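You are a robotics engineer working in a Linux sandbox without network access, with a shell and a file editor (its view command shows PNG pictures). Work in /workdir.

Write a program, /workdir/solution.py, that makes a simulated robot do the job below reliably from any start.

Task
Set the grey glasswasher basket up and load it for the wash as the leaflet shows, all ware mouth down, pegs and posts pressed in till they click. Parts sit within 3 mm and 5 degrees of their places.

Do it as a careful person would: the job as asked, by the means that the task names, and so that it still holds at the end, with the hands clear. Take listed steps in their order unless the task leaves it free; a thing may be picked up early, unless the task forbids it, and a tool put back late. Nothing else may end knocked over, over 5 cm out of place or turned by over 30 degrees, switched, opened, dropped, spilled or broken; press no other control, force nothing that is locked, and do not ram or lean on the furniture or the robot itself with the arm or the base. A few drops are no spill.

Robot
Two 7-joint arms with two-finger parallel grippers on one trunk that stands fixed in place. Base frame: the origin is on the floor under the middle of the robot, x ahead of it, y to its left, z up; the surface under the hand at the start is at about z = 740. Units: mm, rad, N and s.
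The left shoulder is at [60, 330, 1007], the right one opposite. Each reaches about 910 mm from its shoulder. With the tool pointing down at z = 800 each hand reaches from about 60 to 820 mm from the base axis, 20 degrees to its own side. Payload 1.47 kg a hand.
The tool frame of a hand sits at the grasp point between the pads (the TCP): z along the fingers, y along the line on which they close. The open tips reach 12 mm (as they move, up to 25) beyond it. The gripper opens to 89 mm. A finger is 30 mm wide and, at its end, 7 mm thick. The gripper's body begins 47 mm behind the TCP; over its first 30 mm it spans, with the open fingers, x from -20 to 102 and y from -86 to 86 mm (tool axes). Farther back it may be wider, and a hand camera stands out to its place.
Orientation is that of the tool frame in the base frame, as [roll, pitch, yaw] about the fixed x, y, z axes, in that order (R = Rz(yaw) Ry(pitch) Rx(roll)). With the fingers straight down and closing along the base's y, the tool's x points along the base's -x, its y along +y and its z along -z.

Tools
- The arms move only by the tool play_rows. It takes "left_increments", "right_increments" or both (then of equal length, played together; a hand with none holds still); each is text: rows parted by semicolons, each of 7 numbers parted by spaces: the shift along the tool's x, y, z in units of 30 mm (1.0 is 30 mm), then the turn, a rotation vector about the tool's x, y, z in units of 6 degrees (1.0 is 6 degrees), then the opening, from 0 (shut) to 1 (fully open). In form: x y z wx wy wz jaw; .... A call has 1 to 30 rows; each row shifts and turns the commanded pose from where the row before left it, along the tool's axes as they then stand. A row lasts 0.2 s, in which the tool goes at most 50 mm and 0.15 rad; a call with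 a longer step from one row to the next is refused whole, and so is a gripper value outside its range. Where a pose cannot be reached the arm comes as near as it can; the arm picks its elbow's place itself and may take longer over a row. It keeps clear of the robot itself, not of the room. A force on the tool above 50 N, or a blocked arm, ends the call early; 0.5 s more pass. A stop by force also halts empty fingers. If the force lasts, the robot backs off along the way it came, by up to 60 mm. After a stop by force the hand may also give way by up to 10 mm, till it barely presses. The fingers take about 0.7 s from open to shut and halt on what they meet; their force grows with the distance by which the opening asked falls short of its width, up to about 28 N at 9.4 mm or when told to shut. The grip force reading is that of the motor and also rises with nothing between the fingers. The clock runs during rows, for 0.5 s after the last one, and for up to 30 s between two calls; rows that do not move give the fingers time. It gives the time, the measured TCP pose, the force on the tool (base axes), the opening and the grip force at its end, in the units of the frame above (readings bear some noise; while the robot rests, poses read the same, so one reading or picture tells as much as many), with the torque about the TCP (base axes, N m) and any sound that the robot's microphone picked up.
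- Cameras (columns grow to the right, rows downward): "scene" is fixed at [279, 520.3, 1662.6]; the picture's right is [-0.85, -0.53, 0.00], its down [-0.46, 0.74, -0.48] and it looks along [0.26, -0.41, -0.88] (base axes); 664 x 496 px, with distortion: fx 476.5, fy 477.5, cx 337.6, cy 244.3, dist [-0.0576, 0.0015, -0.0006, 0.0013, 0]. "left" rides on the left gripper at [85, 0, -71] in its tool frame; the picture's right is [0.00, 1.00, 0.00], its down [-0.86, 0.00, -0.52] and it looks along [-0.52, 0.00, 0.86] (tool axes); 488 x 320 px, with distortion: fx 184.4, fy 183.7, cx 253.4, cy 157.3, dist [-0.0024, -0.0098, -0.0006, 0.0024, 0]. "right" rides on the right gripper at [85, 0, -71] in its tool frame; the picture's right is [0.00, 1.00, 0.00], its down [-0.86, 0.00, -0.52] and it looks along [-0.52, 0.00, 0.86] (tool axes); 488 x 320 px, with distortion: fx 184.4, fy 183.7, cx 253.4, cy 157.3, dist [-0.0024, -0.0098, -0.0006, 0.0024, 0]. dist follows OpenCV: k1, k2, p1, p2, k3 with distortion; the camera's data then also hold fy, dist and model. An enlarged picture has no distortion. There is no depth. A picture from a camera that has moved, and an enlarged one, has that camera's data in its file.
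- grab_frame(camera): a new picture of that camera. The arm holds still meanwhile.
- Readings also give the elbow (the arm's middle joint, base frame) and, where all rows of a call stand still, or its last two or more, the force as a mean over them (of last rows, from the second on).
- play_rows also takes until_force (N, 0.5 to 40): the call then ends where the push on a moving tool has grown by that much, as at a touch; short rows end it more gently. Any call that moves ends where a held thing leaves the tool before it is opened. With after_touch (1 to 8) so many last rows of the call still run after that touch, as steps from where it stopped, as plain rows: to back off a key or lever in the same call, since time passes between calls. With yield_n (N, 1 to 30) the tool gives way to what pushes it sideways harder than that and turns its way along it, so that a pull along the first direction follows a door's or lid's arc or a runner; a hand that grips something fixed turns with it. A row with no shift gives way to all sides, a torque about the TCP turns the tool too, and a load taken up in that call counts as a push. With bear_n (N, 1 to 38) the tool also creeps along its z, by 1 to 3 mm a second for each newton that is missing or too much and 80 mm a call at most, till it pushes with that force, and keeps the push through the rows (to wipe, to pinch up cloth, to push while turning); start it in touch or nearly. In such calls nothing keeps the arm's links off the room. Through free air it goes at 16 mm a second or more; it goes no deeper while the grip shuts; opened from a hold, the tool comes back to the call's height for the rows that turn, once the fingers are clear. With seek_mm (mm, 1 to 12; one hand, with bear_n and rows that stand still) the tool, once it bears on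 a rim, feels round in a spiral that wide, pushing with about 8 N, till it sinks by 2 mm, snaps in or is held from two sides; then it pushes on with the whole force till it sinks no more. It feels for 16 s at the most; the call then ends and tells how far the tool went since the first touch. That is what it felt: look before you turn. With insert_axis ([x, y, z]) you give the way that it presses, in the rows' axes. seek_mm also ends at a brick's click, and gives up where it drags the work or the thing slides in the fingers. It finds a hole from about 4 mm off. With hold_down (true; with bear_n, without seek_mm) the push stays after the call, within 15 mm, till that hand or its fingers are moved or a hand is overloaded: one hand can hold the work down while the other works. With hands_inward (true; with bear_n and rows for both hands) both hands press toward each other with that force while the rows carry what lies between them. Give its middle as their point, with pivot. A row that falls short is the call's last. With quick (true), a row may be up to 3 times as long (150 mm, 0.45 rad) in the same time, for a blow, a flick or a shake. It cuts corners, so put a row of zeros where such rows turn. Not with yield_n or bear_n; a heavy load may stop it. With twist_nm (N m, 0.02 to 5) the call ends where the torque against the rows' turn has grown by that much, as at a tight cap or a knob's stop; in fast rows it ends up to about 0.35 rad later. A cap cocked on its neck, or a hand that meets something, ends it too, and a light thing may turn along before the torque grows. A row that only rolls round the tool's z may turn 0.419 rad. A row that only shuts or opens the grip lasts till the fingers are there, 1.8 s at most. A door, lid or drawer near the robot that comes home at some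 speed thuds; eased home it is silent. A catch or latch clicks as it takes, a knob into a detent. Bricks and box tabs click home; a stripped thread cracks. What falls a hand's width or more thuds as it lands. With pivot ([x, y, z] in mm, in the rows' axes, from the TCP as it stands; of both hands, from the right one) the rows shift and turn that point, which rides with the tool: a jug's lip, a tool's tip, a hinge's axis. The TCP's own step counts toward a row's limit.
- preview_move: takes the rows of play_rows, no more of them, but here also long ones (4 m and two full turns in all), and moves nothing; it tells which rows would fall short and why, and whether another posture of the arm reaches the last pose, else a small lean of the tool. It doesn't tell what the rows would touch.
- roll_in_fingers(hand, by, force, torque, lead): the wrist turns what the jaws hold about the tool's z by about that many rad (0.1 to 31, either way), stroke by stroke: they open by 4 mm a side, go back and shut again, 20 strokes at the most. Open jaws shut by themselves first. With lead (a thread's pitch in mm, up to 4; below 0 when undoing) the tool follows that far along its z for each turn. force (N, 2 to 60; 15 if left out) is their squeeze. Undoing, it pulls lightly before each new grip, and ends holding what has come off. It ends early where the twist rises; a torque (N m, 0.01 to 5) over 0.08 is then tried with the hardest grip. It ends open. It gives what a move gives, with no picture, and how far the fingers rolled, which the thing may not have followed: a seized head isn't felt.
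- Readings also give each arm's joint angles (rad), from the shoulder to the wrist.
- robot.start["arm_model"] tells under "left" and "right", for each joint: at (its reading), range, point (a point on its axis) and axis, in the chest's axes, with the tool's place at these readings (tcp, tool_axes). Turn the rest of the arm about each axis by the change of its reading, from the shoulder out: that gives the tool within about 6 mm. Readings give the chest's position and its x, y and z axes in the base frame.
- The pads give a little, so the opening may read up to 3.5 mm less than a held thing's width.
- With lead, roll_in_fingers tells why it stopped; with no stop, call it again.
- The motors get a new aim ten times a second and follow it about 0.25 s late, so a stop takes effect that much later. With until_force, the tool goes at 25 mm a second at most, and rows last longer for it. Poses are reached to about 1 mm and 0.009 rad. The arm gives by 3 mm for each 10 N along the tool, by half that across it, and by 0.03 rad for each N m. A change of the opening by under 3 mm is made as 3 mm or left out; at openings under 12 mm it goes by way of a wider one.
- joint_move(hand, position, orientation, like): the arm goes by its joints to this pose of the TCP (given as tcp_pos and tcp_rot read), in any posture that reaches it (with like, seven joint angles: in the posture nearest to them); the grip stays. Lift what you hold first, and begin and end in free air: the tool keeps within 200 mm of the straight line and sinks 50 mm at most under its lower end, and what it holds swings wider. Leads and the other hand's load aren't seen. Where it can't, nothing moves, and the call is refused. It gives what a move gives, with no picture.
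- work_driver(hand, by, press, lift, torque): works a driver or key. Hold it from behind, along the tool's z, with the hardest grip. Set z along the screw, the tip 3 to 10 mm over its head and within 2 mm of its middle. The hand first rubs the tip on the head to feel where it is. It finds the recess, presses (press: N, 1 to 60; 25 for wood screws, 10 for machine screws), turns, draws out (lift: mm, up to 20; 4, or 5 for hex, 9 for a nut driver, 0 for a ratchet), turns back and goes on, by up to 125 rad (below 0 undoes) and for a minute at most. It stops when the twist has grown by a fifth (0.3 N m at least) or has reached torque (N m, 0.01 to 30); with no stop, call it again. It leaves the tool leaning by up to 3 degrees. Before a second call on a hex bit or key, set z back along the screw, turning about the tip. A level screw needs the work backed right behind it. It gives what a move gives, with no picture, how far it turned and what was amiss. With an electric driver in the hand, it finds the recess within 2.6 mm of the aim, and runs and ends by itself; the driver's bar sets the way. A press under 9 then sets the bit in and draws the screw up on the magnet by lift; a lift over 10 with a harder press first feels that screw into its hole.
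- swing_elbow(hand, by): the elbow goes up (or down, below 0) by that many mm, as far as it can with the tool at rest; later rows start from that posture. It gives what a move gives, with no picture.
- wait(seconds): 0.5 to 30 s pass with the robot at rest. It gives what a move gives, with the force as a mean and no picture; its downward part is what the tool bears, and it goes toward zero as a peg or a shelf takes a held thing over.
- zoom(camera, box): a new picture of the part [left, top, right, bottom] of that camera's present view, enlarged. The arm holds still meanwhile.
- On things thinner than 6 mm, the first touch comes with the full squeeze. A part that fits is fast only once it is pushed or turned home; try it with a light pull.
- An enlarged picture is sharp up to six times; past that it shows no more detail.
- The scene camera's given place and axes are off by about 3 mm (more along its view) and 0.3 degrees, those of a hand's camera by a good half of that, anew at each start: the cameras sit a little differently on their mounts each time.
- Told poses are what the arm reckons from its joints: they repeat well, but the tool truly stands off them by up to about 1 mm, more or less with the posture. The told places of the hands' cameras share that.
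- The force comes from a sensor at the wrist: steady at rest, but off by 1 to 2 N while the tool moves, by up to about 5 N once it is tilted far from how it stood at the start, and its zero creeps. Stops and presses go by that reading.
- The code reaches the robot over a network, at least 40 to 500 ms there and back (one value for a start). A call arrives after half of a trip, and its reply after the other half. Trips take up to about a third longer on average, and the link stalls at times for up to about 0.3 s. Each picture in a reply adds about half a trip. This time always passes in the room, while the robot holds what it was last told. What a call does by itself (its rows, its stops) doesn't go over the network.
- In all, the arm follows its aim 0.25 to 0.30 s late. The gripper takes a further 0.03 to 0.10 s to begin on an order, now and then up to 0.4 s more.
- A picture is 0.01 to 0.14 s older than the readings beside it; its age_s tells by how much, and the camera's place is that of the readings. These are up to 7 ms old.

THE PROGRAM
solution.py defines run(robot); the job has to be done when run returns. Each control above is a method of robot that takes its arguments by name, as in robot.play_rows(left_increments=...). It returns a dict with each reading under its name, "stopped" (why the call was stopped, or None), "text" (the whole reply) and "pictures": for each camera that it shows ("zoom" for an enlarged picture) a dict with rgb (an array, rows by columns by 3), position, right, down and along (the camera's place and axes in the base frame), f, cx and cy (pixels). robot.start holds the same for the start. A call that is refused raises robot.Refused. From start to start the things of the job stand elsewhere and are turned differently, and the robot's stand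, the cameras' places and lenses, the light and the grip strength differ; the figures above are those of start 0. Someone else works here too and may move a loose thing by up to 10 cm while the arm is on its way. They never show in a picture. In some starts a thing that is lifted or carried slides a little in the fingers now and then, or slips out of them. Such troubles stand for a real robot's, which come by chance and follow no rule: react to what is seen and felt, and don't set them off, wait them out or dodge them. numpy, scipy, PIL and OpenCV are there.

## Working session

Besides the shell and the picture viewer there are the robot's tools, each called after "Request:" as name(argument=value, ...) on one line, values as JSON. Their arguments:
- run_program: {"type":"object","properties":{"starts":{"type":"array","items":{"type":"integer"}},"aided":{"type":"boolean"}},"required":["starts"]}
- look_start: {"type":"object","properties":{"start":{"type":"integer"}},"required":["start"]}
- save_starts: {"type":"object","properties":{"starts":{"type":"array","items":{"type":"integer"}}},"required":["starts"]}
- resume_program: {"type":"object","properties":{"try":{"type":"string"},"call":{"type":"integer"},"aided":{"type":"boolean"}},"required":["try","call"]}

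Start 0 reads:
time: 0.0
left_tcp_pos: [453.1, 282.3, 998.5]
left_tcp_rot: [3.142, 0.0, -3.14]
left_force: [0.0, 0.0, 0.0]
left_torque: [0.0, 0.0, 0.0]
left_gripper_width: 88.9
left_gripper_force: 0.1
left_joint angles: [1.152, -0.45, -0.888, 2.21, -0.363, 1.248, -2.707]
left_elbow: [57.0, 436.1, 1284.9]
right_tcp_pos: [383.4, -81.5, 1064.5]
right_tcp_rot: [-3.14, 0.0, 3.141]
right_force: [0.0, 0.0, 0.0]
right_torque: [0.0, 0.0, 0.0]
right_gripper_width: 88.9
right_gripper_force: 0.0
right_joint angles: [0.768, -0.244, -0.098, 2.014, -0.026, 1.37, -2.464]
right_elbow: [49.1, -348.0, 1304.0]
chest position: [0.1, -0.1, 1007.0]
chest axes: [[1.0, 0.0004, 0.0], [-0.0004, 1.0, 0.0], [0.0, 0.0, 1.0]]
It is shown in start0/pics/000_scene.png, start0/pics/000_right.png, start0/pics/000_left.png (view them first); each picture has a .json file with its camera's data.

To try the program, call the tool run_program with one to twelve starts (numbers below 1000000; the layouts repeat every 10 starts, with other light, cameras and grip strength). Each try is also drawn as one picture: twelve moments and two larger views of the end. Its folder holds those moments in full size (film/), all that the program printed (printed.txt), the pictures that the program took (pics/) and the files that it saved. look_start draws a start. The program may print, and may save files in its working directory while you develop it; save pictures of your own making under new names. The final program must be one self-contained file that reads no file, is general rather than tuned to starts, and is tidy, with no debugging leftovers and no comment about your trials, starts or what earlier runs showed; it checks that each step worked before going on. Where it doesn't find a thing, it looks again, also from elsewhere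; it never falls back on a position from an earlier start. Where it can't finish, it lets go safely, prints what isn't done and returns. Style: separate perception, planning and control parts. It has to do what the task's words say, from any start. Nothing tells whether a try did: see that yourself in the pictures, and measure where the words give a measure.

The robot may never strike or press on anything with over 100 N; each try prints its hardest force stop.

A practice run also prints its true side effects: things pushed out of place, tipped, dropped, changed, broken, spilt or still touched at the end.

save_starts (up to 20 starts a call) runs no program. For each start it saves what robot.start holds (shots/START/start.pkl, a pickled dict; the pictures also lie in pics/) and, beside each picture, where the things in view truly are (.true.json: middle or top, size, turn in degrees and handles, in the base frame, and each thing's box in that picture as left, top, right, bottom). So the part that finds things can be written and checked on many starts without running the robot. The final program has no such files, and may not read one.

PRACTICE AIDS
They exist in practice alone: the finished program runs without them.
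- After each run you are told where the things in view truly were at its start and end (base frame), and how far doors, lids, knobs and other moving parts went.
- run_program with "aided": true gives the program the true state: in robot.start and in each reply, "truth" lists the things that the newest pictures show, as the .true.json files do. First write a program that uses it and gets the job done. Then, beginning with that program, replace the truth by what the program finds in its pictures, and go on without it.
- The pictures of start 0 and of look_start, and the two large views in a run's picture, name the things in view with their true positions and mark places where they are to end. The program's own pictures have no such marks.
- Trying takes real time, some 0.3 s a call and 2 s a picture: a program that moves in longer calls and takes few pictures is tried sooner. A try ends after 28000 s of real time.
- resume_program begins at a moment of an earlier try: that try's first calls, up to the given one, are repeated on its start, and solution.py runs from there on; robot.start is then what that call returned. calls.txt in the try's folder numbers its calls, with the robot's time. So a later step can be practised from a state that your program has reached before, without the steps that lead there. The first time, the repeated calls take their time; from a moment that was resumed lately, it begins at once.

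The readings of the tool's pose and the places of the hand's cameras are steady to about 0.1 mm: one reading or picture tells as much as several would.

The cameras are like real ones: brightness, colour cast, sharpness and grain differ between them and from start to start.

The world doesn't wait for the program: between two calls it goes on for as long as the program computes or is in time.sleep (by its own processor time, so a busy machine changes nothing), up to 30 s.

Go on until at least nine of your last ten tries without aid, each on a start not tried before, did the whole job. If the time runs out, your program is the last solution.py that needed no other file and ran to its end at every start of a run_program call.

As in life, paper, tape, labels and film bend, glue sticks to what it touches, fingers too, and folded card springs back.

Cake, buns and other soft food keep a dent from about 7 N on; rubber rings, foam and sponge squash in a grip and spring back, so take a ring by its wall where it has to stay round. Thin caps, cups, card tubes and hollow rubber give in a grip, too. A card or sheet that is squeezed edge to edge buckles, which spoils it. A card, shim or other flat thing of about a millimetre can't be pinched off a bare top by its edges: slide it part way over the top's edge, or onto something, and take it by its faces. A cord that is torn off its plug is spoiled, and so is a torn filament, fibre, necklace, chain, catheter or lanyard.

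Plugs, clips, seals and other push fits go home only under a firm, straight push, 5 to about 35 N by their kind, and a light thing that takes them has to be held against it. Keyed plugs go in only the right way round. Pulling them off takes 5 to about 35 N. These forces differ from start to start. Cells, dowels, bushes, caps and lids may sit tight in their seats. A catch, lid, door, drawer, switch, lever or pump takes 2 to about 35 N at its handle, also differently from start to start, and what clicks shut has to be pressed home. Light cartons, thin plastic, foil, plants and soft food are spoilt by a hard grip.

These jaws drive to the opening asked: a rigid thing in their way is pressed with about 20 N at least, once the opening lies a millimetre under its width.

```bash
cd /workdir; ls -laR . | head -50; cat start0/pics/*.json; nproc; free -g; python3 -c "import cv2, scipy, numpy; print(cv2.__version__, scipy.__version__, numpy.__version__)"
```

```text
.:
total 16
drwxr-xr-x  4 agent agent 4096 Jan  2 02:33 .
drwxr-xr-x 22 root  root  4096 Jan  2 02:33 ..
drwxr-xr-x  2 agent agent 4096 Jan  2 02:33 pics
drwxr-xr-x  3 agent agent 4096 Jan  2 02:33 start0

./pics:
total 8
drwxr-xr-x 2 agent agent 4096 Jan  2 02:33 .
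drwxr-xr-x 4 agent agent 4096 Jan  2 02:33 ..

./start0:
total 12
drwxr-xr-x 3 agent agent 4096 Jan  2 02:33 .
drwxr-xr-x 4 agent agent 4096 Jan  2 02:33 ..
drwxr-xr-x 2 agent agent 4096 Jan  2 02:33 pics

./start0/pics:
total 928
drwxr-xr-x 2 agent agent   4096 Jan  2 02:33 .
drwxr-xr-x 3 agent agent   4096 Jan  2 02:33 ..
-rw-r--r-- 1 agent agent    273 Jan  1  1970 000_left.json
-rw-r--r-- 1 agent agent 210215 Jan  1  1970 000_left.png
-rw-r--r-- 1 agent agent    273 Jan  1  1970 000_right.json
-rw-r--r-- 1 agent agent 224419 Jan  1  1970 000_right.png
-rw-r--r-- 1 agent agent    275 Jan  1  1970 000_scene.json
-rw-r--r-- 1 agent agent 487552 Jan  1  1970 000_scene.png
{"position": [367.3, 282.7, 1070.1], "right": [-0.0021, 1.0, -0.0005], "down": [0.8554, 0.002, 0.5181], "along": [0.5181, 0.0007, -0.8554], "f": 184.4, "cx": 253.4, "cy": 157.3, "fy": 183.7, "dist": [-0.0024, -0.0098, -0.0006, 0.0024, 0], "model": "radial", "age_s": 0.117}{"position": [298.1, -82.3, 1136.5], "right": [-0.0018, 1.0, -0.0015], "down": [0.8548, 0.0022, 0.519], "along": [0.519, -0.0004, -0.8548], "f": 184.4, "cx": 253.4, "cy": 157.3, "fy": 183.7, "dist": [-0.0024, -0.0098, -0.0006, 0.0024, 0], "model": "radial", "age_s": 0.092}{"position": [279.0, 520.3, 1662.6], "right": [-0.848, -0.5299, 0.0], "down": [-0.4644, 0.7432, -0.4817], "along": [0.2553, -0.4085, -0.8763], "f": 476.5, "cx": 337.6, "cy": 244.3, "fy": 477.5, "dist": [-0.0576, 0.0015, -0.0006, 0.0013, 0], "model": "radial", "age_s": 0.119}2
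               total        used        free      shared  buff/cache   available
Mem:               3           0           3           0           0           3
Swap:              0           0           0
4.12.0 1.16.1 2.3.5
```

View /workdir/start0/pics/000_scene.png

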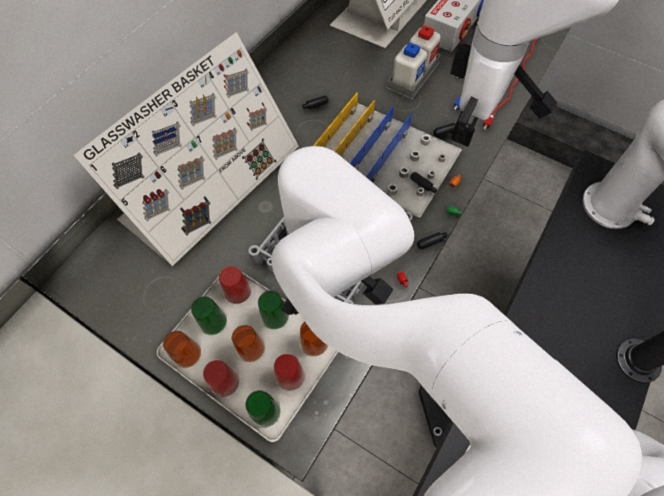

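View /workdir/start0/pics/000_right.png

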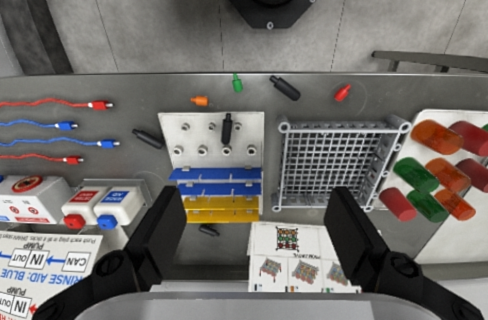

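View /workdir/start0/pics/000_left.png

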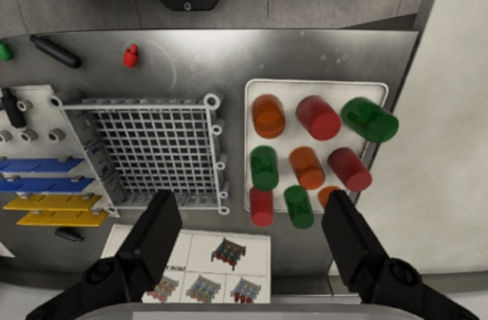

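Request:
save_starts(starts=[0,1,2,3,4,5,6,7,8,9])

```text
shots/0: start.pkl, 
shots/1: start.pkl, 
shots/2: start.pkl, 
shots/3: start.pkl, pics/000_scene.true.json, pics/000_right.true.json, pics/000_left.true.json
shots/4: start.pkl, pics/000_scene.true.json, pics/000_right.true.json, pics/000_left.true.json
shots/5: start.pkl, 
shots/6: start.pkl, 
shots/7: start.pkl, 
shots/8: start.pkl, 
shots/9: start.pkl, 
```

Request:
look_start(start=0)

```text
time: 0.0
left_tcp_pos: [453.1, 282.3, 998.5]
left_tcp_rot: [3.142, 0.0, -3.14]
left_force: [0.0, 0.0, 0.0]
left_torque: [0.0, 0.0, 0.0]
left_gripper_width: 88.9
left_gripper_force: 0.1
left_joint angles: [1.152, -0.45, -0.888, 2.21, -0.363, 1.248, -2.707]
left_elbow: [57.0, 436.1, 1284.9]
right_tcp_pos: [383.4, -81.5, 1064.5]
right_tcp_rot: [-3.14, 0.0, 3.141]
right_force: [0.0, 0.0, 0.0]
right_torque: [0.0, 0.0, 0.0]
right_gripper_width: 88.9
right_gripper_force: 0.0
right_joint angles: [0.768, -0.244, -0.098, 2.014, -0.026, 1.37, -2.464]
right_elbow: [49.1, -348.0, 1304.0]
chest position: [0.1, -0.1, 1007.0]
chest axes: [[1.0, 0.0004, 0.0], [-0.0004, 1.0, 0.0], [0.0, 0.0, 1.0]]
pictures: runs/002_start0/pics/000_scene.png, runs/002_start0/pics/000_right.png, runs/002_start0/pics/000_left.png
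```

```bash
cd /workdir; ls -R shots runs | head -100; cat shots/3/pics/000_scene.true.json; echo; cat shots/3/pics/000_right.true.json
```

```text
runs:
002_start0

runs/002_start0:
pics

runs/002_start0/pics:
000_left.json
000_left.png
000_right.json
000_right.png
000_scene.json
000_scene.png

shots:
0
1
2
3
4
5
6
7
8
9

shots/0:
pics
start.pkl

shots/0/pics:
000_left.json
000_left.png
000_right.json
000_right.png
000_scene.json
000_scene.png

shots/1:
pics
start.pkl

shots/1/pics:
000_left.json
000_left.png
000_right.json
000_right.png
000_scene.json
000_scene.png

shots/2:
pics
start.pkl

shots/2/pics:
000_left.json
000_left.png
000_right.json
000_right.png
000_scene.json
000_scene.png

shots/3:
pics
start.pkl

shots/3/pics:
000_left.json
000_left.png
000_left.true.json
000_right.json
000_right.png
000_right.true.json
000_scene.json
000_scene.png
000_scene.true.json

shots/4:
pics
start.pkl

shots/4/pics:
000_left.json
000_left.png
000_left.true.json
000_right.json
000_right.png
000_right.true.json
000_scene.json
000_scene.png
000_scene.true.json

shots/5:
pics
start.pkl

shots/5/pics:
000_left.json
000_left.png
000_right.json
{"time_s": 0.0, "things": [{"name": "long divider", "centre": [585.0, -283.0, 771.0], "size": [221.0, 3.0, 46.0], "yaw": -90.0, "tilt": 0, "foot_top_z": [748.0, 794.0], "box": [339, 269, 357, 375]}, {"name": "cross divider", "centre": [685.0, -283.0, 771.0], "size": [209.0, 3.0, 46.0], "yaw": -90.0, "tilt": 0, "foot_top_z": [748.0, 794.0], "box": [385, 268, 412, 366]}, {"name": "long divider", "centre": [635.0, -283.0, 771.0], "size": [221.0, 3.0, 46.0], "yaw": -90.0, "tilt": 0, "foot_top_z": [748.0, 794.0], "box": [363, 268, 385, 372]}, {"name": "cross divider", "centre": [735.0, -283.0, 771.0], "size": [209.0, 3.0, 46.0], "yaw": -90.0, "tilt":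 0, "foot_top_z": [748.0, 794.0], "box": [407, 266, 439, 363]}, {"name": "amber water glass", "centre": [577.0, 284.0, 781.0], "size": [58.0, 58.0, 74.0], "yaw": 92.0, "tilt": 180, "foot_top_z": [744.0, 818.0], "box": [308, 141, 327, 171]}, {"name": "amber water glass", "centre": [482.0, 200.0, 781.0], "size": [58.0, 58.0, 74.0], "yaw": 92.0, "tilt": 180, "foot_top_z": [744.0, 818.0], "box": [275, 159, 297, 192]}, {"name": "amber water glass", "centre": [672.0, 367.0, 781.0], "size": [58.0, 58.0, 74.0], "yaw": 92.0, "tilt": 180, "foot_top_z": [744.0, 818.0], "box": [338, 124, 356, 153]}, {"name": "green water glass", "centre": [476.0, 360.0, 784.0], "size": [58.0, 58.0, 80.0], "yaw": 92.0, "tilt": 180, "foot_top_z": [744.0, 824.0], "box": [273, 127, 293, 157]}, {"name": "green water glass", "centre": [580.0, 204.0, 784.0], "size": [58.0, 58.0, 80.0], "yaw": 92.0, "tilt": 180, "foot_top_z": [744.0, 824.0], "box": [312, 154, 332, 189]}, {"name": "green water glass", "centre": [675.0, 287.0, 784.0], "size": [58.0, 58.0, 80.0], "yaw": 92.0, "tilt": 180, "foot_top_z": [744.0, 824.0], "box": [342, 136, 361, 169]}, {"name": "red coffee beaker", "centre": [479.0, 280.0, 782.0], "size": [58.0, 58.0, 76.0], "yaw": 92.0, "tilt": 180, "foot_top_z": [744.0, 820.0], "box": [275, 142, 295, 173]}, {"name": "red coffee beaker", "centre": [574.0, 364.0, 782.0], "size": [58.0, 58.0, 76.0], "yaw": 92.0, "tilt": 180, "foot_top_z": [744.0, 820.0], "box": [306, 126, 324, 156]}, {"name": "red coffee beaker", "centre": [677.0, 207.0, 782.0], "size": [58.0, 58.0, 76.0], "yaw": 92.0, "tilt": 180, "foot_top_z": [744.0, 820.0], "box": [346, 153, 367, 185]}, {"name": "stacking post", "centre": [496.0, -180.0, 759.0], "size": [22.0, 22.0, 70.0], "yaw": -25.0, "tilt": 90, "foot_top_z": [746.0, 772.0],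 "box": [288, 274, 308, 301]}, {"name": "stacking post", "centre": [497.0, -462.0, 751.0], "size": [22.0, 22.0, 70.0], "yaw": -54.0, "tilt": 90, "foot_top_z": [740.0, 762.0], "box": [293, 398, 326, 433]}, {"name": "stacking post", "centre": [434.0, -151.0, 751.0], "size": [22.0, 22.0, 70.0], "yaw": -136.0, "tilt": 90, "foot_top_z": [740.0, 762.0], "box": [256, 269, 284, 293]}]}
{"time_s": 0.0, "things": [{"name": "long divider", "centre": [585.0, -283.0, 771.0], "size": [221.0, 3.0, 46.0], "yaw": -90.0, "tilt": 0, "foot_top_z": [748.0, 794.0], "box": [129, 160, 236, 173]}, {"name": "cross divider", "centre": [685.0, -283.0, 771.0], "size": [209.0, 3.0, 46.0], "yaw": -90.0, "tilt": 0, "foot_top_z": [748.0, 794.0], "box": [146, 193, 235, 207]}, {"name": "long divider", "centre": [635.0, -283.0, 771.0], "size": [221.0, 3.0, 46.0], "yaw": -90.0, "tilt": 0, "foot_top_z": [748.0, 794.0], "box": [136, 177, 237, 191]}, {"name": "cross divider", "centre": [735.0, -283.0, 771.0], "size": [209.0, 3.0, 46.0], "yaw": -90.0, "tilt": 0, "foot_top_z": [748.0, 794.0], "box": [180, 207, 236, 222]}, {"name": "amber water glass", "centre": [577.0, 284.0, 781.0], "size": [58.0, 58.0, 74.0], "yaw": 92.0, "tilt": 180, "foot_top_z": [744.0, 818.0], "box": [423, 146, 478, 185]}, {"name": "amber water glass", "centre": [482.0, 200.0, 781.0], "size": [58.0, 58.0, 74.0], "yaw": 92.0, "tilt": 180, "foot_top_z": [744.0, 818.0], "box": [403, 102, 465, 143]}, {"name": "amber water glass", "centre": [672.0, 367.0, 781.0], "size": [58.0, 58.0, 74.0], "yaw": 92.0, "tilt": 180, "foot_top_z": [744.0, 818.0], "box": [437, 180, 487, 217]}, {"name": "green water glass", "centre": [476.0, 360.0, 784.0], "size": [58.0, 58.0, 80.0], "yaw": 92.0, "tilt": 180, "foot_top_z": [744.0, 824.0], "box": [486, 100, 548, 142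]}, {"name": "green water glass", "centre": [580.0, 204.0, 784.0], "size": [58.0, 58.0, 80.0], "yaw": 92.0, "tilt": 180, "foot_top_z": [744.0, 824.0], "box": [387, 147, 440, 188]}, {"name": "green water glass", "centre": [675.0, 287.0, 784.0], "size": [58.0, 58.0, 80.0], "yaw": 92.0, "tilt": 180, "foot_top_z": [744.0, 824.0], "box": [405, 183, 455, 220]}, {"name": "red coffee beaker", "centre": [479.0, 280.0, 782.0], "size": [58.0, 58.0, 76.0], "yaw": 92.0, "tilt": 180, "foot_top_z": [744.0, 820.0], "box": [447, 101, 510, 142]}, {"name": "red coffee beaker", "centre": [574.0, 364.0, 782.0], "size": [58.0, 58.0, 76.0], "yaw": 92.0, "tilt": 180, "foot_top_z": [744.0, 820.0], "box": [458, 145, 515, 183]}, {"name": "red coffee beaker", "centre": [677.0, 207.0, 782.0], "size": [58.0, 58.0, 76.0], "yaw": 92.0, "tilt": 180, "foot_top_z": [744.0, 820.0], "box": [375, 181, 418, 220]}, {"name": "stacking post", "centre": [496.0, -180.0, 759.0], "size": [22.0, 22.0, 70.0], "yaw": -25.0, "tilt": 90, "foot_top_z": [746.0, 772.0], "box": [212, 115, 247, 136]}, {"name": "stacking post", "centre": [497.0, -462.0, 751.0], "size": [22.0, 22.0, 70.0], "yaw": -54.0, "tilt": 90, "foot_top_z": [740.0, 762.0], "box": [82, 112, 108, 137]}, {"name": "stacking post", "centre": [434.0, -151.0, 751.0], "size": [22.0, 22.0, 70.0], "yaw": -136.0, "tilt": 90, "foot_top_z": [740.0, 762.0], "box": [228, 76, 260, 110]}]}
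```

View /workdir/runs/002_start0/pics/000_scene.png

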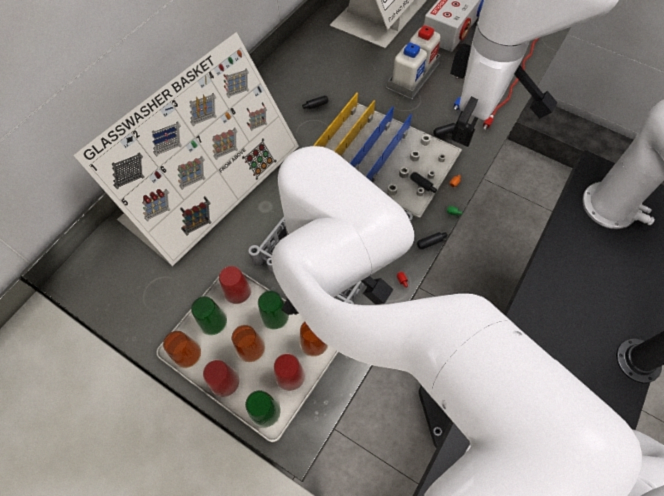

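```bash
cd /workdir; mkdir -p tmp; cat > tmp/mont.py <<'E'
import cv2, numpy as np, pickle
for g,(a,b) in enumerate([(0,4),(4,8),(8,10)]):
    ims=[cv2.imread(f'shots/{i}/pics/000_scene.png') for i in range(a,b)]
    print([im.shape for im in ims])
    ims=[cv2.resize(im,(664,496)) for im in ims]
    while len(ims)<4: ims.append(ims[0]*0)
    cv2.imwrite(f'tmp/m{g}.png',np.vstack([np.hstack(ims[:2]),np.hstack(ims[2:])]))
for i in range(10):
    s=pickle.load(open(f'shots/{i}/start.pkl','rb'))
    if i==0: print(s.keys()); print(s['arm_model']); print(s['text'])
    print(i,s['left_tcp_pos'],s['right_tcp_pos'],s['chest position'],{k:(v['rgb'].shape,v['f'],v['position']) for k,v in s['pictures'].items()})
E
python3 tmp/mont.py; cat shots/4/pics/000_scene.true.json
```

```text
[(496, 664, 3), (496, 664, 3), (496, 664, 3), (496, 664, 3)]
[(496, 664, 3), (496, 664, 3), (496, 664, 3), (496, 664, 3)]
[(496, 664, 3), (496, 664, 3)]
dict_keys(['stopped', 'text', 'time', 'left_tcp_pos', 'left_tcp_rot', 'left_force', 'left_torque', 'left_gripper_width', 'left_gripper_force', 'left_joint angles', 'left_elbow', 'right_tcp_pos', 'right_tcp_rot', 'right_force', 'right_torque', 'right_gripper_width', 'right_gripper_force', 'right_joint angles', 'right_elbow', 'chest position', 'chest axes', 'pictures', 'arm_model'])
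{'left': {'at': [1.15157, -0.45012, -0.88837, 2.20994, -0.36338, 1.24861, -2.70613], 'range': [[-3.05433, 3.05433], [-2.02458, 2.05949], [-3.05433, 3.05433], [-0.05236, 3.15905], [-3.05433, 3.05433], [-1.65806, 3.10669], [-3.05433, 3.05433]], 'point': [[60.0, 330.0, 0.0], [60.0, 330.0, 0.0], [8.1, 446.4, 263.8], [57.5, 435.8, 278.2], [384.5, 314.2, 238.4], [384.5, 314.2, 238.4], [453.4, 282.2, 141.4]], 'axis': [[0.0, 0.0, -1.0], [0.9134, 0.4071, 0.0], [0.1771, -0.3973, -0.9004], [0.2915, 0.895, -0.3376], [-0.8602, 0.3997, 0.3169], [0.4212, 0.9069, -0.0005], [0.0005, 0.0003, 1.0]], 'slides': [False, False, False, False, False, False, False], 'tcp': [453.3, 282.2, -8.4], 'tool_axes': [[-1.0, -0.0006, 0.0005], [-0.0006, 1.0, -0.0003], [-0.0005, -0.0003, -1.0]]}, 'right': {'at': [0.76707, -0.24347, -0.09791, 2.01446, -0.02531, 1.36956, -2.46493], 'range': [[-3.05433, 3.05433], [-2.02458, 2.05949], [-3.05433, 3.05433], [-0.05236, 3.15905], [-3.05433, 3.05433], [-1.65806, 3.10669], [-3.05433, 3.05433]], 'point': [[60.0, -330.0, 0.0], [60.0, -330.0, 0.0], [9.1, -379.0, 284.4], [49.2, -347.5, 297.0], [324.0, -129.1, 304.4], [324.0, -129.1, 304.4], [383.3, -81.5, 207.4]], 'axis': [[0.0, 0.0, 1.0], [-0.6941, 0.7199, 0.0], [-0.1736, -0.1673, 0.9705], [-0.6225, 0.7823, 0.0236], [0.7638, 0.6138, -0.1999], [-0.6266, 0.7793, -0.0013], [0.0008, -0.001, -1.0]], 'slides': [False, False, False, False, False, False, False], 'tcp': [383.5, -81.7, 57.6], 'tool_axes': [[-1.0, -0.0005, -0.0008], [-0.0005, 1.0, -0.001], [0.0008, -0.001, -1.0]]}}
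time: 0.0
left_tcp_pos: [453.1, 282.3, 998.5]
left_tcp_rot: [3.142, 0.0, -3.14]
left_force: [0.0, 0.0, 0.0]
left_torque: [0.0, 0.0, 0.0]
left_gripper_width: 88.9
left_gripper_force: 0.1
left_joint angles: [1.152, -0.45, -0.888, 2.21, -0.363, 1.248, -2.707]
left_elbow: [57.0, 436.1, 1284.9]
right_tcp_pos: [383.4, -81.5, 1064.5]
right_tcp_rot: [-3.14, 0.0, 3.141]
right_force: [0.0, 0.0, 0.0]
right_torque: [0.0, 0.0, 0.0]
right_gripper_width: 88.9
right_gripper_force: 0.0
right_joint angles: [0.768, -0.244, -0.098, 2.014, -0.026, 1.37, -2.464]
right_elbow: [49.1, -348.0, 1304.0]
chest position: [0.1, -0.1, 1007.0]
chest axes: [[1.0, 0.0004, 0.0], [-0.0004, 1.0, 0.0], [0.0, 0.0, 1.0]]
0 [453.1, 282.3, 998.5] [383.4, -81.5, 1064.5] [0.1, -0.1, 1007.0] {'scene': ((496, 664, 3), 476.5, array([ 279. ,  520.3, 1662.6])), 'right': ((320, 488, 3), 184.4, array([ 298.1,  -82.3, 1136.5])), 'left': ((320, 488, 3), 184.4, array([ 367.3,  282.7, 1070.1]))}
1 [437.7, 150.1, 1053.3] [441.6, -678.1, 1004.4] [0.1, -0.0, 1006.9] {'scene': ((496, 664, 3), 637.3, array([  -6.8,  484.6, 1989.4])), 'right': ((320, 488, 3), 184.4, array([ 355.9, -678.9, 1076.6])), 'left': ((320, 488, 3), 184.4, array([ 352.2,  150.4, 1124.7]))}
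2 [427.1, 178.9, 1034.3] [576.8, -297.1, 1010.5] [-0.1, -0.0, 1007.0] {'scene': ((496, 664, 3), 460.5, array([ 379.4,  430. , 1654.2])), 'right': ((320, 488, 3), 184.4, array([ 491.4, -298.1, 1082.6])), 'left': ((320, 488, 3), 184.4, array([ 341.2,  179.2, 1105.6]))}
3 [412.9, 209.5, 1090.0] [443.6, -132.0, 1037.2] [0.1, -0.0, 1007.0] {'scene': ((496, 664, 3), 443.2, array([ 502.3, -793.2, 1478.8])), 'right': ((320, 488, 3), 184.4, array([ 358.2, -132.8, 1109.2])), 'left': ((320, 488, 3), 184.4, array([ 327. ,  209.4, 1161.3]))}
4 [431.4, 167.9, 1049.0] [413.4, -208.4, 1093.9] [0.0, 0.0, 1007.2] {'scene': ((496, 664, 3), 510.0, array([ 196.5,  415.4, 1631. ])), 'right': ((320, 488, 3), 184.4, array([ 327.8, -209.5, 1166.2])), 'left': ((320, 488, 3), 184.4, array([ 345.3,  168.3, 1120.3]))}
5 [440.7, 408.5, 1009.7] [535.4, -70.5, 1029.6] [0.0, 0.1, 1007.0] {'scene': ((496, 664, 3), 598.2, array([ 365.1, -549.2, 1957.1])), 'right': ((320, 488, 3), 184.4, array([ 450.1,  -71.4, 1101.7])), 'left': ((320, 488, 3), 184.4, array([ 354.6,  408.8, 1081.1]))}
6 [356.4, 161.7, 1089.5] [376.5, -107.8, 1089.7] [-0.0, 0.1, 1006.9] {'scene': ((496, 664, 3), 499.4, array([ 391.2,  745. , 1472.6])), 'right': ((320, 488, 3), 184.4, array([ 291. , -108.9, 1161.8])), 'left': ((320, 488, 3), 184.4, array([ 270.7,  162.1, 1160.7]))}
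7 [421.7, 190.9, 1078.7] [428.8, -176.3, 1052.6] [0.1, -0.0, 1007.1] {'scene': ((496, 664, 3), 637.3, array([-122. ,  678.3, 2257.4])), 'right': ((320, 488, 3), 184.4, array([ 343. , -177.1, 1124.6])), 'left': ((320, 488, 3), 184.4, array([ 336. ,  191. , 1149.9]))}
8 [457.3, 378.2, 1041.8] [454.7, -87.7, 999.4] [-0.1, -0.1, 1007.0] {'scene': ((496, 664, 3), 637.3, array([  41.5, 1074.2, 1564.9])), 'right': ((320, 488, 3), 184.4, array([ 369. ,  -88.7, 1071.2])), 'left': ((320, 488, 3), 184.4, array([ 371.4,  378.6, 1113.4]))}
9 [435.2, 157.7, 1068.5] [372.7, -120.5, 1090.7] [0.1, -0.1, 1006.8] {'scene': ((496, 664, 3), 459.0, array([ 195.6, -644.7, 1523.2])), 'right': ((320, 488, 3), 184.4, array([ 287.1, -121.3, 1162.7])), 'left': ((320, 488, 3), 184.4, array([ 349.2,  158.2, 1139.8]))}
{"time_s": 0.0, "things": [{"name": "long divider", "centre": [579.0, -272.0, 771.0], "size": [221.0, 3.0, 46.0], "yaw": -88.0, "tilt": 0, "foot_top_z": [748.0, 794.0], "box": [399, 123, 424, 155]}, {"name": "cross divider", "centre": [679.0, -269.0, 771.0], "size": [209.0, 3.0, 46.0], "yaw": -88.0, "tilt": 0, "foot_top_z": [748.0, 794.0], "box": [371, 107, 386, 126]}, {"name": "long divider", "centre": [629.0, -271.0, 771.0], "size": [221.0, 3.0, 46.0], "yaw": -88.0, "tilt": 0, "foot_top_z": [748.0, 794.0], "box": [385, 114, 405, 141]}, {"name": "cross divider", "centre": [729.0, -267.0, 771.0], "size": [209.0, 3.0, 46.0], "yaw": -88.0, "tilt": 0, "foot_top_z": [748.0, 794.0], "box": [357, 97, 369, 114]}, {"name": "amber water glass", "centre": [579.0, 277.0, 781.0], "size": [58.0, 58.0, 74.0], "yaw": 87.0, "tilt": 180, "foot_top_z": [744.0, 818.0], "box": [200, 315, 236, 359]}, {"name": "amber water glass", "centre": [476.0, 202.0, 781.0], "size": [58.0, 58.0, 74.0], "yaw": 87.0, "tilt":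 180, "foot_top_z": [744.0, 818.0], "box": [273, 320, 305, 362]}, {"name": "amber water glass", "centre": [681.0, 351.0, 781.0], "size": [58.0, 58.0, 74.0], "yaw": 87.0, "tilt": 180, "foot_top_z": [744.0, 818.0], "box": [128, 311, 170, 354]}, {"name": "green water glass", "centre": [486.0, 362.0, 784.0], "size": [58.0, 58.0, 80.0], "yaw": 87.0, "tilt": 180, "foot_top_z": [744.0, 824.0], "box": [199, 385, 240, 429]}, {"name": "green water glass", "centre": [574.0, 197.0, 784.0], "size": [58.0, 58.0, 80.0], "yaw": 87.0, "tilt": 180, "foot_top_z": [744.0, 824.0], "box": [233, 284, 268, 328]}, {"name": "green water glass", "centre": [677.0, 271.0, 784.0], "size": [58.0, 58.0, 80.0], "yaw": 87.0, "tilt": 180, "foot_top_z": [744.0, 824.0], "box": [163, 280, 202, 324]}, {"name": "red coffee beaker", "centre": [481.0, 282.0, 782.0], "size": [58.0, 58.0, 76.0], "yaw": 87.0, "tilt": 180, "foot_top_z": [744.0, 820.0], "box": [237, 351, 274, 395]}, {"name": "red coffee beaker", "centre": [583.0, 357.0, 782.0], "size": [58.0, 58.0, 76.0], "yaw": 87.0, "tilt": 180, "foot_top_z": [744.0, 820.0], "box": [162, 347, 204, 391]}, {"name": "red coffee beaker", "centre": [672.0, 191.0, 782.0], "size": [58.0, 58.0, 76.0], "yaw": 87.0, "tilt": 180, "foot_top_z": [744.0, 820.0], "box": [199, 254, 233, 296]}, {"name": "stacking post", "centre": [779.0, -9.0, 751.0], "size": [22.0, 22.0, 70.0], "yaw": 119.0, "tilt": 90, "foot_top_z": [736.0, 766.0], "box": [233, 185, 239, 195]}, {"name": "stacking post", "centre": [549.0, -279.0, 759.0], "size": [22.0, 22.0, 70.0], "yaw": 1.0, "tilt": 90, "foot_top_z": [748.0, 770.0], "box": [407, 155, 420, 171]}, {"name": "stacking post", "centre": [443.0, -342.0, 759.0], "size": [22.0, 22.0, 70.0], "yaw": -128.0, "tilt": 90, "foot_top_z": [746.0, 772.0], "box":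 [454, 160, 471, 187]}]}
```

View /workdir/tmp/m0.png

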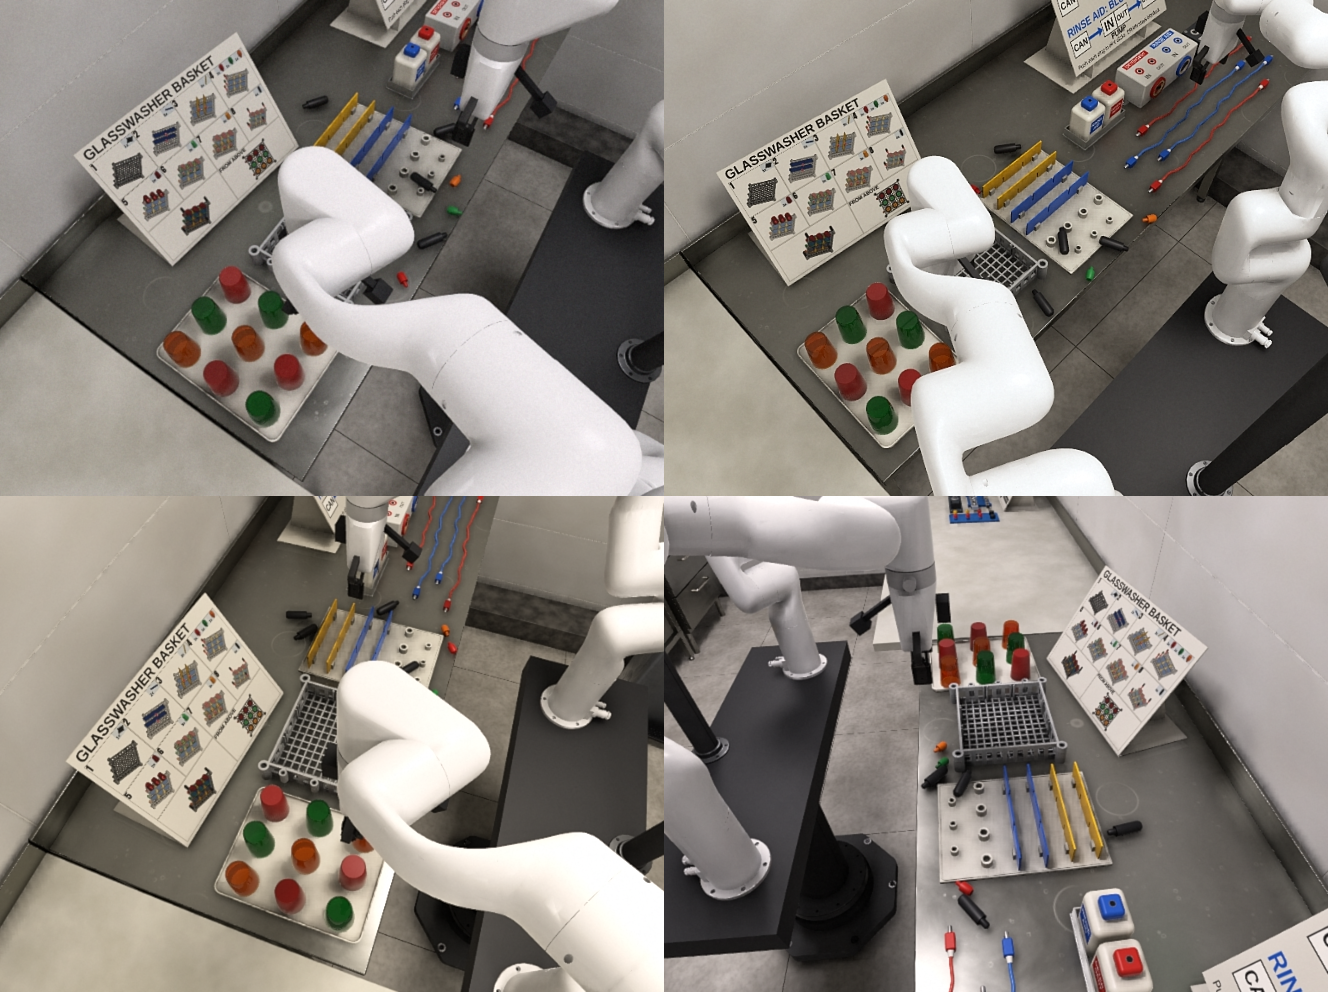

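View /workdir/tmp/m1.png

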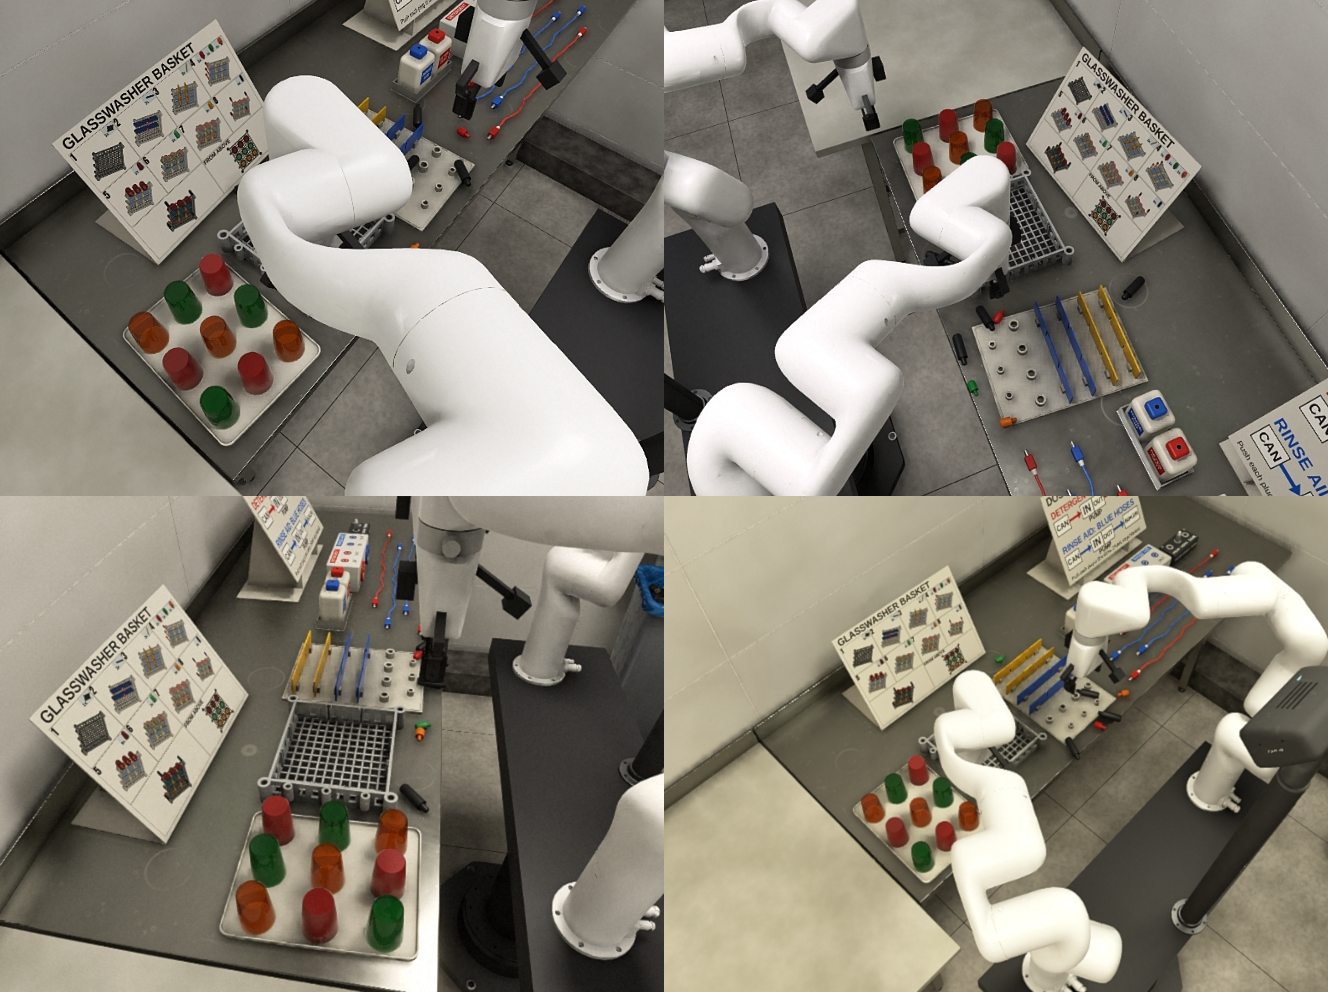

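View /workdir/tmp/m2.png

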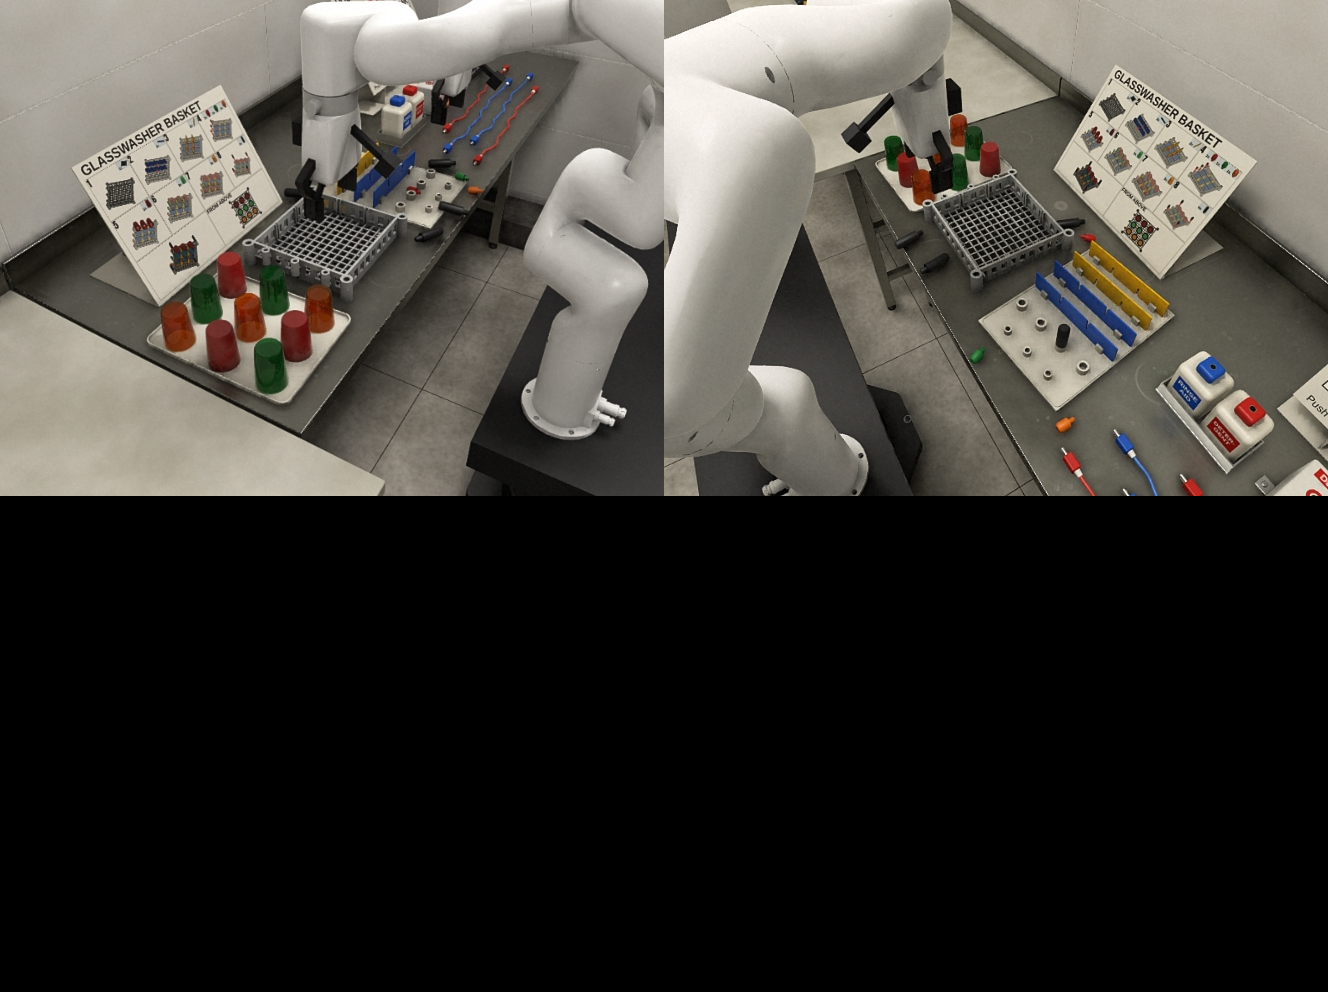

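```bash
cd /workdir; cat > solution.py <<'E'
import numpy as np, json
def run(robot):
    print(robot.start.get('truth'))
    for box in ([45,15,295,265],[45,60,170,185],[120,15,245,140],[100,140,225,265],[170,80,295,205]):
        r=robot.zoom(camera='scene',box=box)
        print(r['text'])
        p=r['pictures']['zoom']
        print({k:(v.shape if k=='rgb' else v) for k,v in p.items()})
    r=robot.zoom(camera='right',box=[240,60,440,260])
    p=r['pictures']['zoom']
    print({k:(v.shape if k=='rgb' else v) for k,v in p.items()})
    r=robot.play_rows(left_increments='0 0 0 0 0 0 1')
    print(r['text'], r.keys(), r['pictures'].keys())
E
```

```text
(no output)
```

Request:
run_program(starts=[4], aided=true)

```text
start 4: the program ran to its end; ended at 2 s after 7 calls; force stops 0; side effects: none; picture: runs/003_start4/film.png
truly, at the start (base frame, mm): long divider middle [579.0, -272.0, 771.0], turned -88.0 degrees; cross divider middle [679.0, -269.0, 771.0], turned -88.0 degrees; long divider middle [629.0, -271.0, 771.0], turned -88.0 degrees; cross divider middle [729.0, -267.0, 771.0], turned -88.0 degrees; amber water glass middle [579.0, 277.0, 781.0], turned 87.0 degrees; amber water glass middle [476.0, 202.0, 781.0], turned 87.0 degrees; amber water glass middle [681.0, 351.0, 781.0], turned 87.0 degrees; green water glass middle [486.0, 362.0, 784.0], turned 87.0 degrees; green water glass middle [574.0, 197.0, 784.0], turned 87.0 degrees; green water glass middle [677.0, 271.0, 784.0], turned 87.0 degrees; red coffee beaker middle [481.0, 282.0, 782.0], turned 87.0 degrees; red coffee beaker middle [583.0, 357.0, 782.0], turned 87.0 degrees; red coffee beaker middle [672.0, 191.0, 782.0], turned 87.0 degrees; stacking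 post middle [779.0, -9.0, 751.0], turned 119.0 degrees; stacking post middle [549.0, -279.0, 759.0], turned 1.0 degrees; stacking post middle [443.0, -342.0, 759.0], turned -128.0 degrees
truly, at the end (base frame, mm): long divider middle [579.0, -272.0, 771.0], turned -88.0 degrees; cross divider middle [679.0, -269.0, 771.0], turned -88.0 degrees; long divider middle [629.0, -271.0, 771.0], turned -88.0 degrees; cross divider middle [729.0, -267.0, 771.0], turned -88.0 degrees; amber water glass middle [579.0, 277.0, 781.0], turned 87.0 degrees; amber water glass middle [476.0, 202.0, 781.0], turned 87.0 degrees; amber water glass middle [681.0, 351.0, 781.0], turned 87.0 degrees; green water glass middle [486.0, 362.0, 784.0], turned 87.0 degrees; green water glass middle [574.0, 197.0, 784.0], turned 87.0 degrees; green water glass middle [677.0, 271.0, 784.0], turned 87.0 degrees; red coffee beaker middle [481.0, 282.0, 782.0], turned 87.0 degrees; red coffee beaker middle [583.0, 357.0, 782.0], turned 87.0 degrees; red coffee beaker middle [672.0, 191.0, 782.0], turned 87.0 degrees; stacking post middle [779.0, -9.0, 751.0], turned 119.0 degrees; stacking post middle [549.0, -279.0, 759.0], turned 1.0 degrees; stacking post middle [443.0, -342.0, 759.0], turned -128.0 degrees
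, 3)}
3.84 times; it has an f, cx and cy of its own
{'position': array([ 196.5,  415.4, 1631. ]), 'right': array([-0.7779, -0.6284,  0.    ]), 'down': array([-0.5281,  0.6538, -0.542 ]), 'along': array([ 0.3406, -0.4216, -0.8404]), 'f': 1958.8, 'cx': 939.0, 'cy': 899.5, 'age_s': 0.031, 'rgb': (498, 664, 3)}
3.93 times; it has an f, cx and cy of its own
{'position': array([ 196.5,  415.4, 1631. ]), 'right': array([-0.7779, -0.6284,  0.    ]), 'down': array([-0.5281,  0.6538, -0.542 ]), 'along': array([ 0.3406, -0.4216, -0.8404]), 'f': 2003.9, 'cx': 1028.7, 'cy': 415.4, 'age_s': 0.041, 'rgb': (498, 664, 3)}
3.93 times; it has an f, cx and cy of its own
{'position': array([ 196.5,  415.4, 1631. ]), 'right': array([-0.7779, -0.6284,  0.    ]), 'down': array([-0.5281,  0.6538, -0.542 ]), 'along': array([ 0.3406, -0.4216, -0.8404]), 'f': 2003.9, 'cx': 749.6, 'cy': 652.1, 'age_s': 0.04, 'rgb': (498, 664, 3)}
{'position': array([ 327.7, -209.6, 1166.2]), 'right': array([1.e-04, 1.e+00, 4.e-04]), 'down': array([ 8.555e-01, -3.000e-04,  5.179e-01]), 'along': array([ 5.179e-01,  3.000e-04, -8.555e-01]), 'f': 290.2, 'cx': 105.6, 'cy': 155.7, 'age_s': 0.053, 'rgb': (321, 488, 3)}
time: 2.1
left_tcp_pos: [431.5, 167.7, 1049.0]
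left_tcp_rot: [-3.141, 0.0, 3.141]
left_force: [-0.1, 0.0, 0.0]
left_mean force: [0.01, 0.0, -0.02]
left_torque: [0.0, -0.01, 0.0]
left_gripper_width: 88.9
left_gripper_force: 0.0
left_joint angles: [0.693, -0.26, -0.248, 2.066, -0.065, 1.326, -2.672]
left_elbow: [48.1, 357.0, 1302.9]
right_tcp_pos: [413.3, -208.6, 1093.9]
right_tcp_rot: [3.14, 0.0, 3.141]
right_force: [0.0, -0.1, 0.1]
right_mean force: [-0.02, -0.02, 0.07]
right_torque: [0.01, 0.0, 0.01]
right_gripper_width: 88.9
right_gripper_force: 0.1
right_joint angles: [1.421, -0.572, -0.794, 2.007, -0.396, 1.559, -2.423]
right_elbow: [78.0, -462.0, 1273.1]
left joints allow a turn about the tool's z of: [0.349, -5.934]
chest position: [0.0, 0.0, 1007.2]
chest axes: [[1.0, 0.0, 0.0], [0.0, 1.0, 0.0], [0.0, 0.0, 1.0]] dict_keys(['stopped', 'text', 'time', 'left_tcp_pos', 'left_tcp_rot', 'left_force', 'left_mean force', 'left_torque', 'left_gripper_width', 'left_gripper_force', 'left_joint angles', 'left_elbow', 'right_tcp_pos', 'right_tcp_rot', 'right_force', 'right_mean force', 'right_torque', 'right_gripper_width', 'right_gripper_force', 'right_joint angles', 'right_elbow', "left joints allow a turn about the tool's z of", 'chest position', 'chest axes', 'truth', 'pictures']) dict_keys([])
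```

```bash
cd /workdir; ls -R runs/003_start4; cat runs/003_start4/calls.txt; head -c 1500 runs/003_start4/printed.txt
```

```text
runs/003_start4:
calls.txt
film
film.png
pics
printed.txt
solution.py

runs/003_start4/film:
00_0s.png
01_0s.png
02_0s.png
03_0s.png
04_0s.png
05_0s.png
06_2s.png
07_2s.png
08_2s.png
09_2s.png
10_2s.png
11_2s.png

runs/003_start4/pics:
000_left.json
000_left.png
000_right.json
000_right.png
000_scene.json
000_scene.png
001_zoom.json
001_zoom.png
002_zoom.json
002_zoom.png
003_zoom.json
003_zoom.png
004_zoom.json
004_zoom.png
005_zoom.json
005_zoom.png
006_zoom.json
006_zoom.png
1 0.1 s zoom
2 0.3 s zoom
3 0.5 s zoom
4 0.8 s zoom
5 0.9 s zoom
6 1.2 s zoom
7 2.1 s play_rows
[{'name': 'long divider', 'centre': [579.0, -272.0, 771.0], 'size': [221.0, 3.0, 46.0], 'yaw': -88.0, 'tilt': 0, 'foot_top_z': [748.0, 794.0]}, {'name': 'cross divider', 'centre': [679.0, -269.0, 771.0], 'size': [209.0, 3.0, 46.0], 'yaw': -88.0, 'tilt': 0, 'foot_top_z': [748.0, 794.0]}, {'name': 'long divider', 'centre': [629.0, -271.0, 771.0], 'size': [221.0, 3.0, 46.0], 'yaw': -88.0, 'tilt': 0, 'foot_top_z': [748.0, 794.0]}, {'name': 'cross divider', 'centre': [729.0, -267.0, 771.0], 'size': [209.0, 3.0, 46.0], 'yaw': -88.0, 'tilt': 0, 'foot_top_z': [748.0, 794.0]}, {'name': 'amber water glass', 'centre': [579.0, 277.0, 781.0], 'size': [58.0, 58.0, 74.0], 'yaw': 87.0, 'tilt': 180, 'foot_top_z': [744.0, 818.0]}, {'name': 'amber water glass', 'centre': [476.0, 202.0, 781.0], 'size': [58.0, 58.0, 74.0], 'yaw': 87.0, 'tilt': 180, 'foot_top_z': [744.0, 818.0]}, {'name': 'amber water glass', 'centre': [681.0, 351.0, 781.0], 'size': [58.0, 58.0, 74.0], 'yaw': 87.0, 'tilt': 180, 'foot_top_z': [744.0, 818.0]}, {'name': 'green water glass', 'centre': [486.0, 362.0, 784.0], 'size':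 [58.0, 58.0, 80.0], 'yaw': 87.0, 'tilt': 180, 'foot_top_z': [744.0, 824.0]}, {'name': 'green water glass', 'centre': [574.0, 197.0, 784.0], 'size': [58.0, 58.0, 80.0], 'yaw': 87.0, 'tilt': 180, 'foot_top_z': [744.0, 824.0]}, {'name': 'green water glass', 'centre': [677.0, 271.0, 784.0], 'size': [58.0, 58.0, 80.0], 'yaw': 87.0, 'tilt': 180, 'foot_top_z': [744.0, 824.0]}, {'name': 'red coffee beaker', 'centre
```

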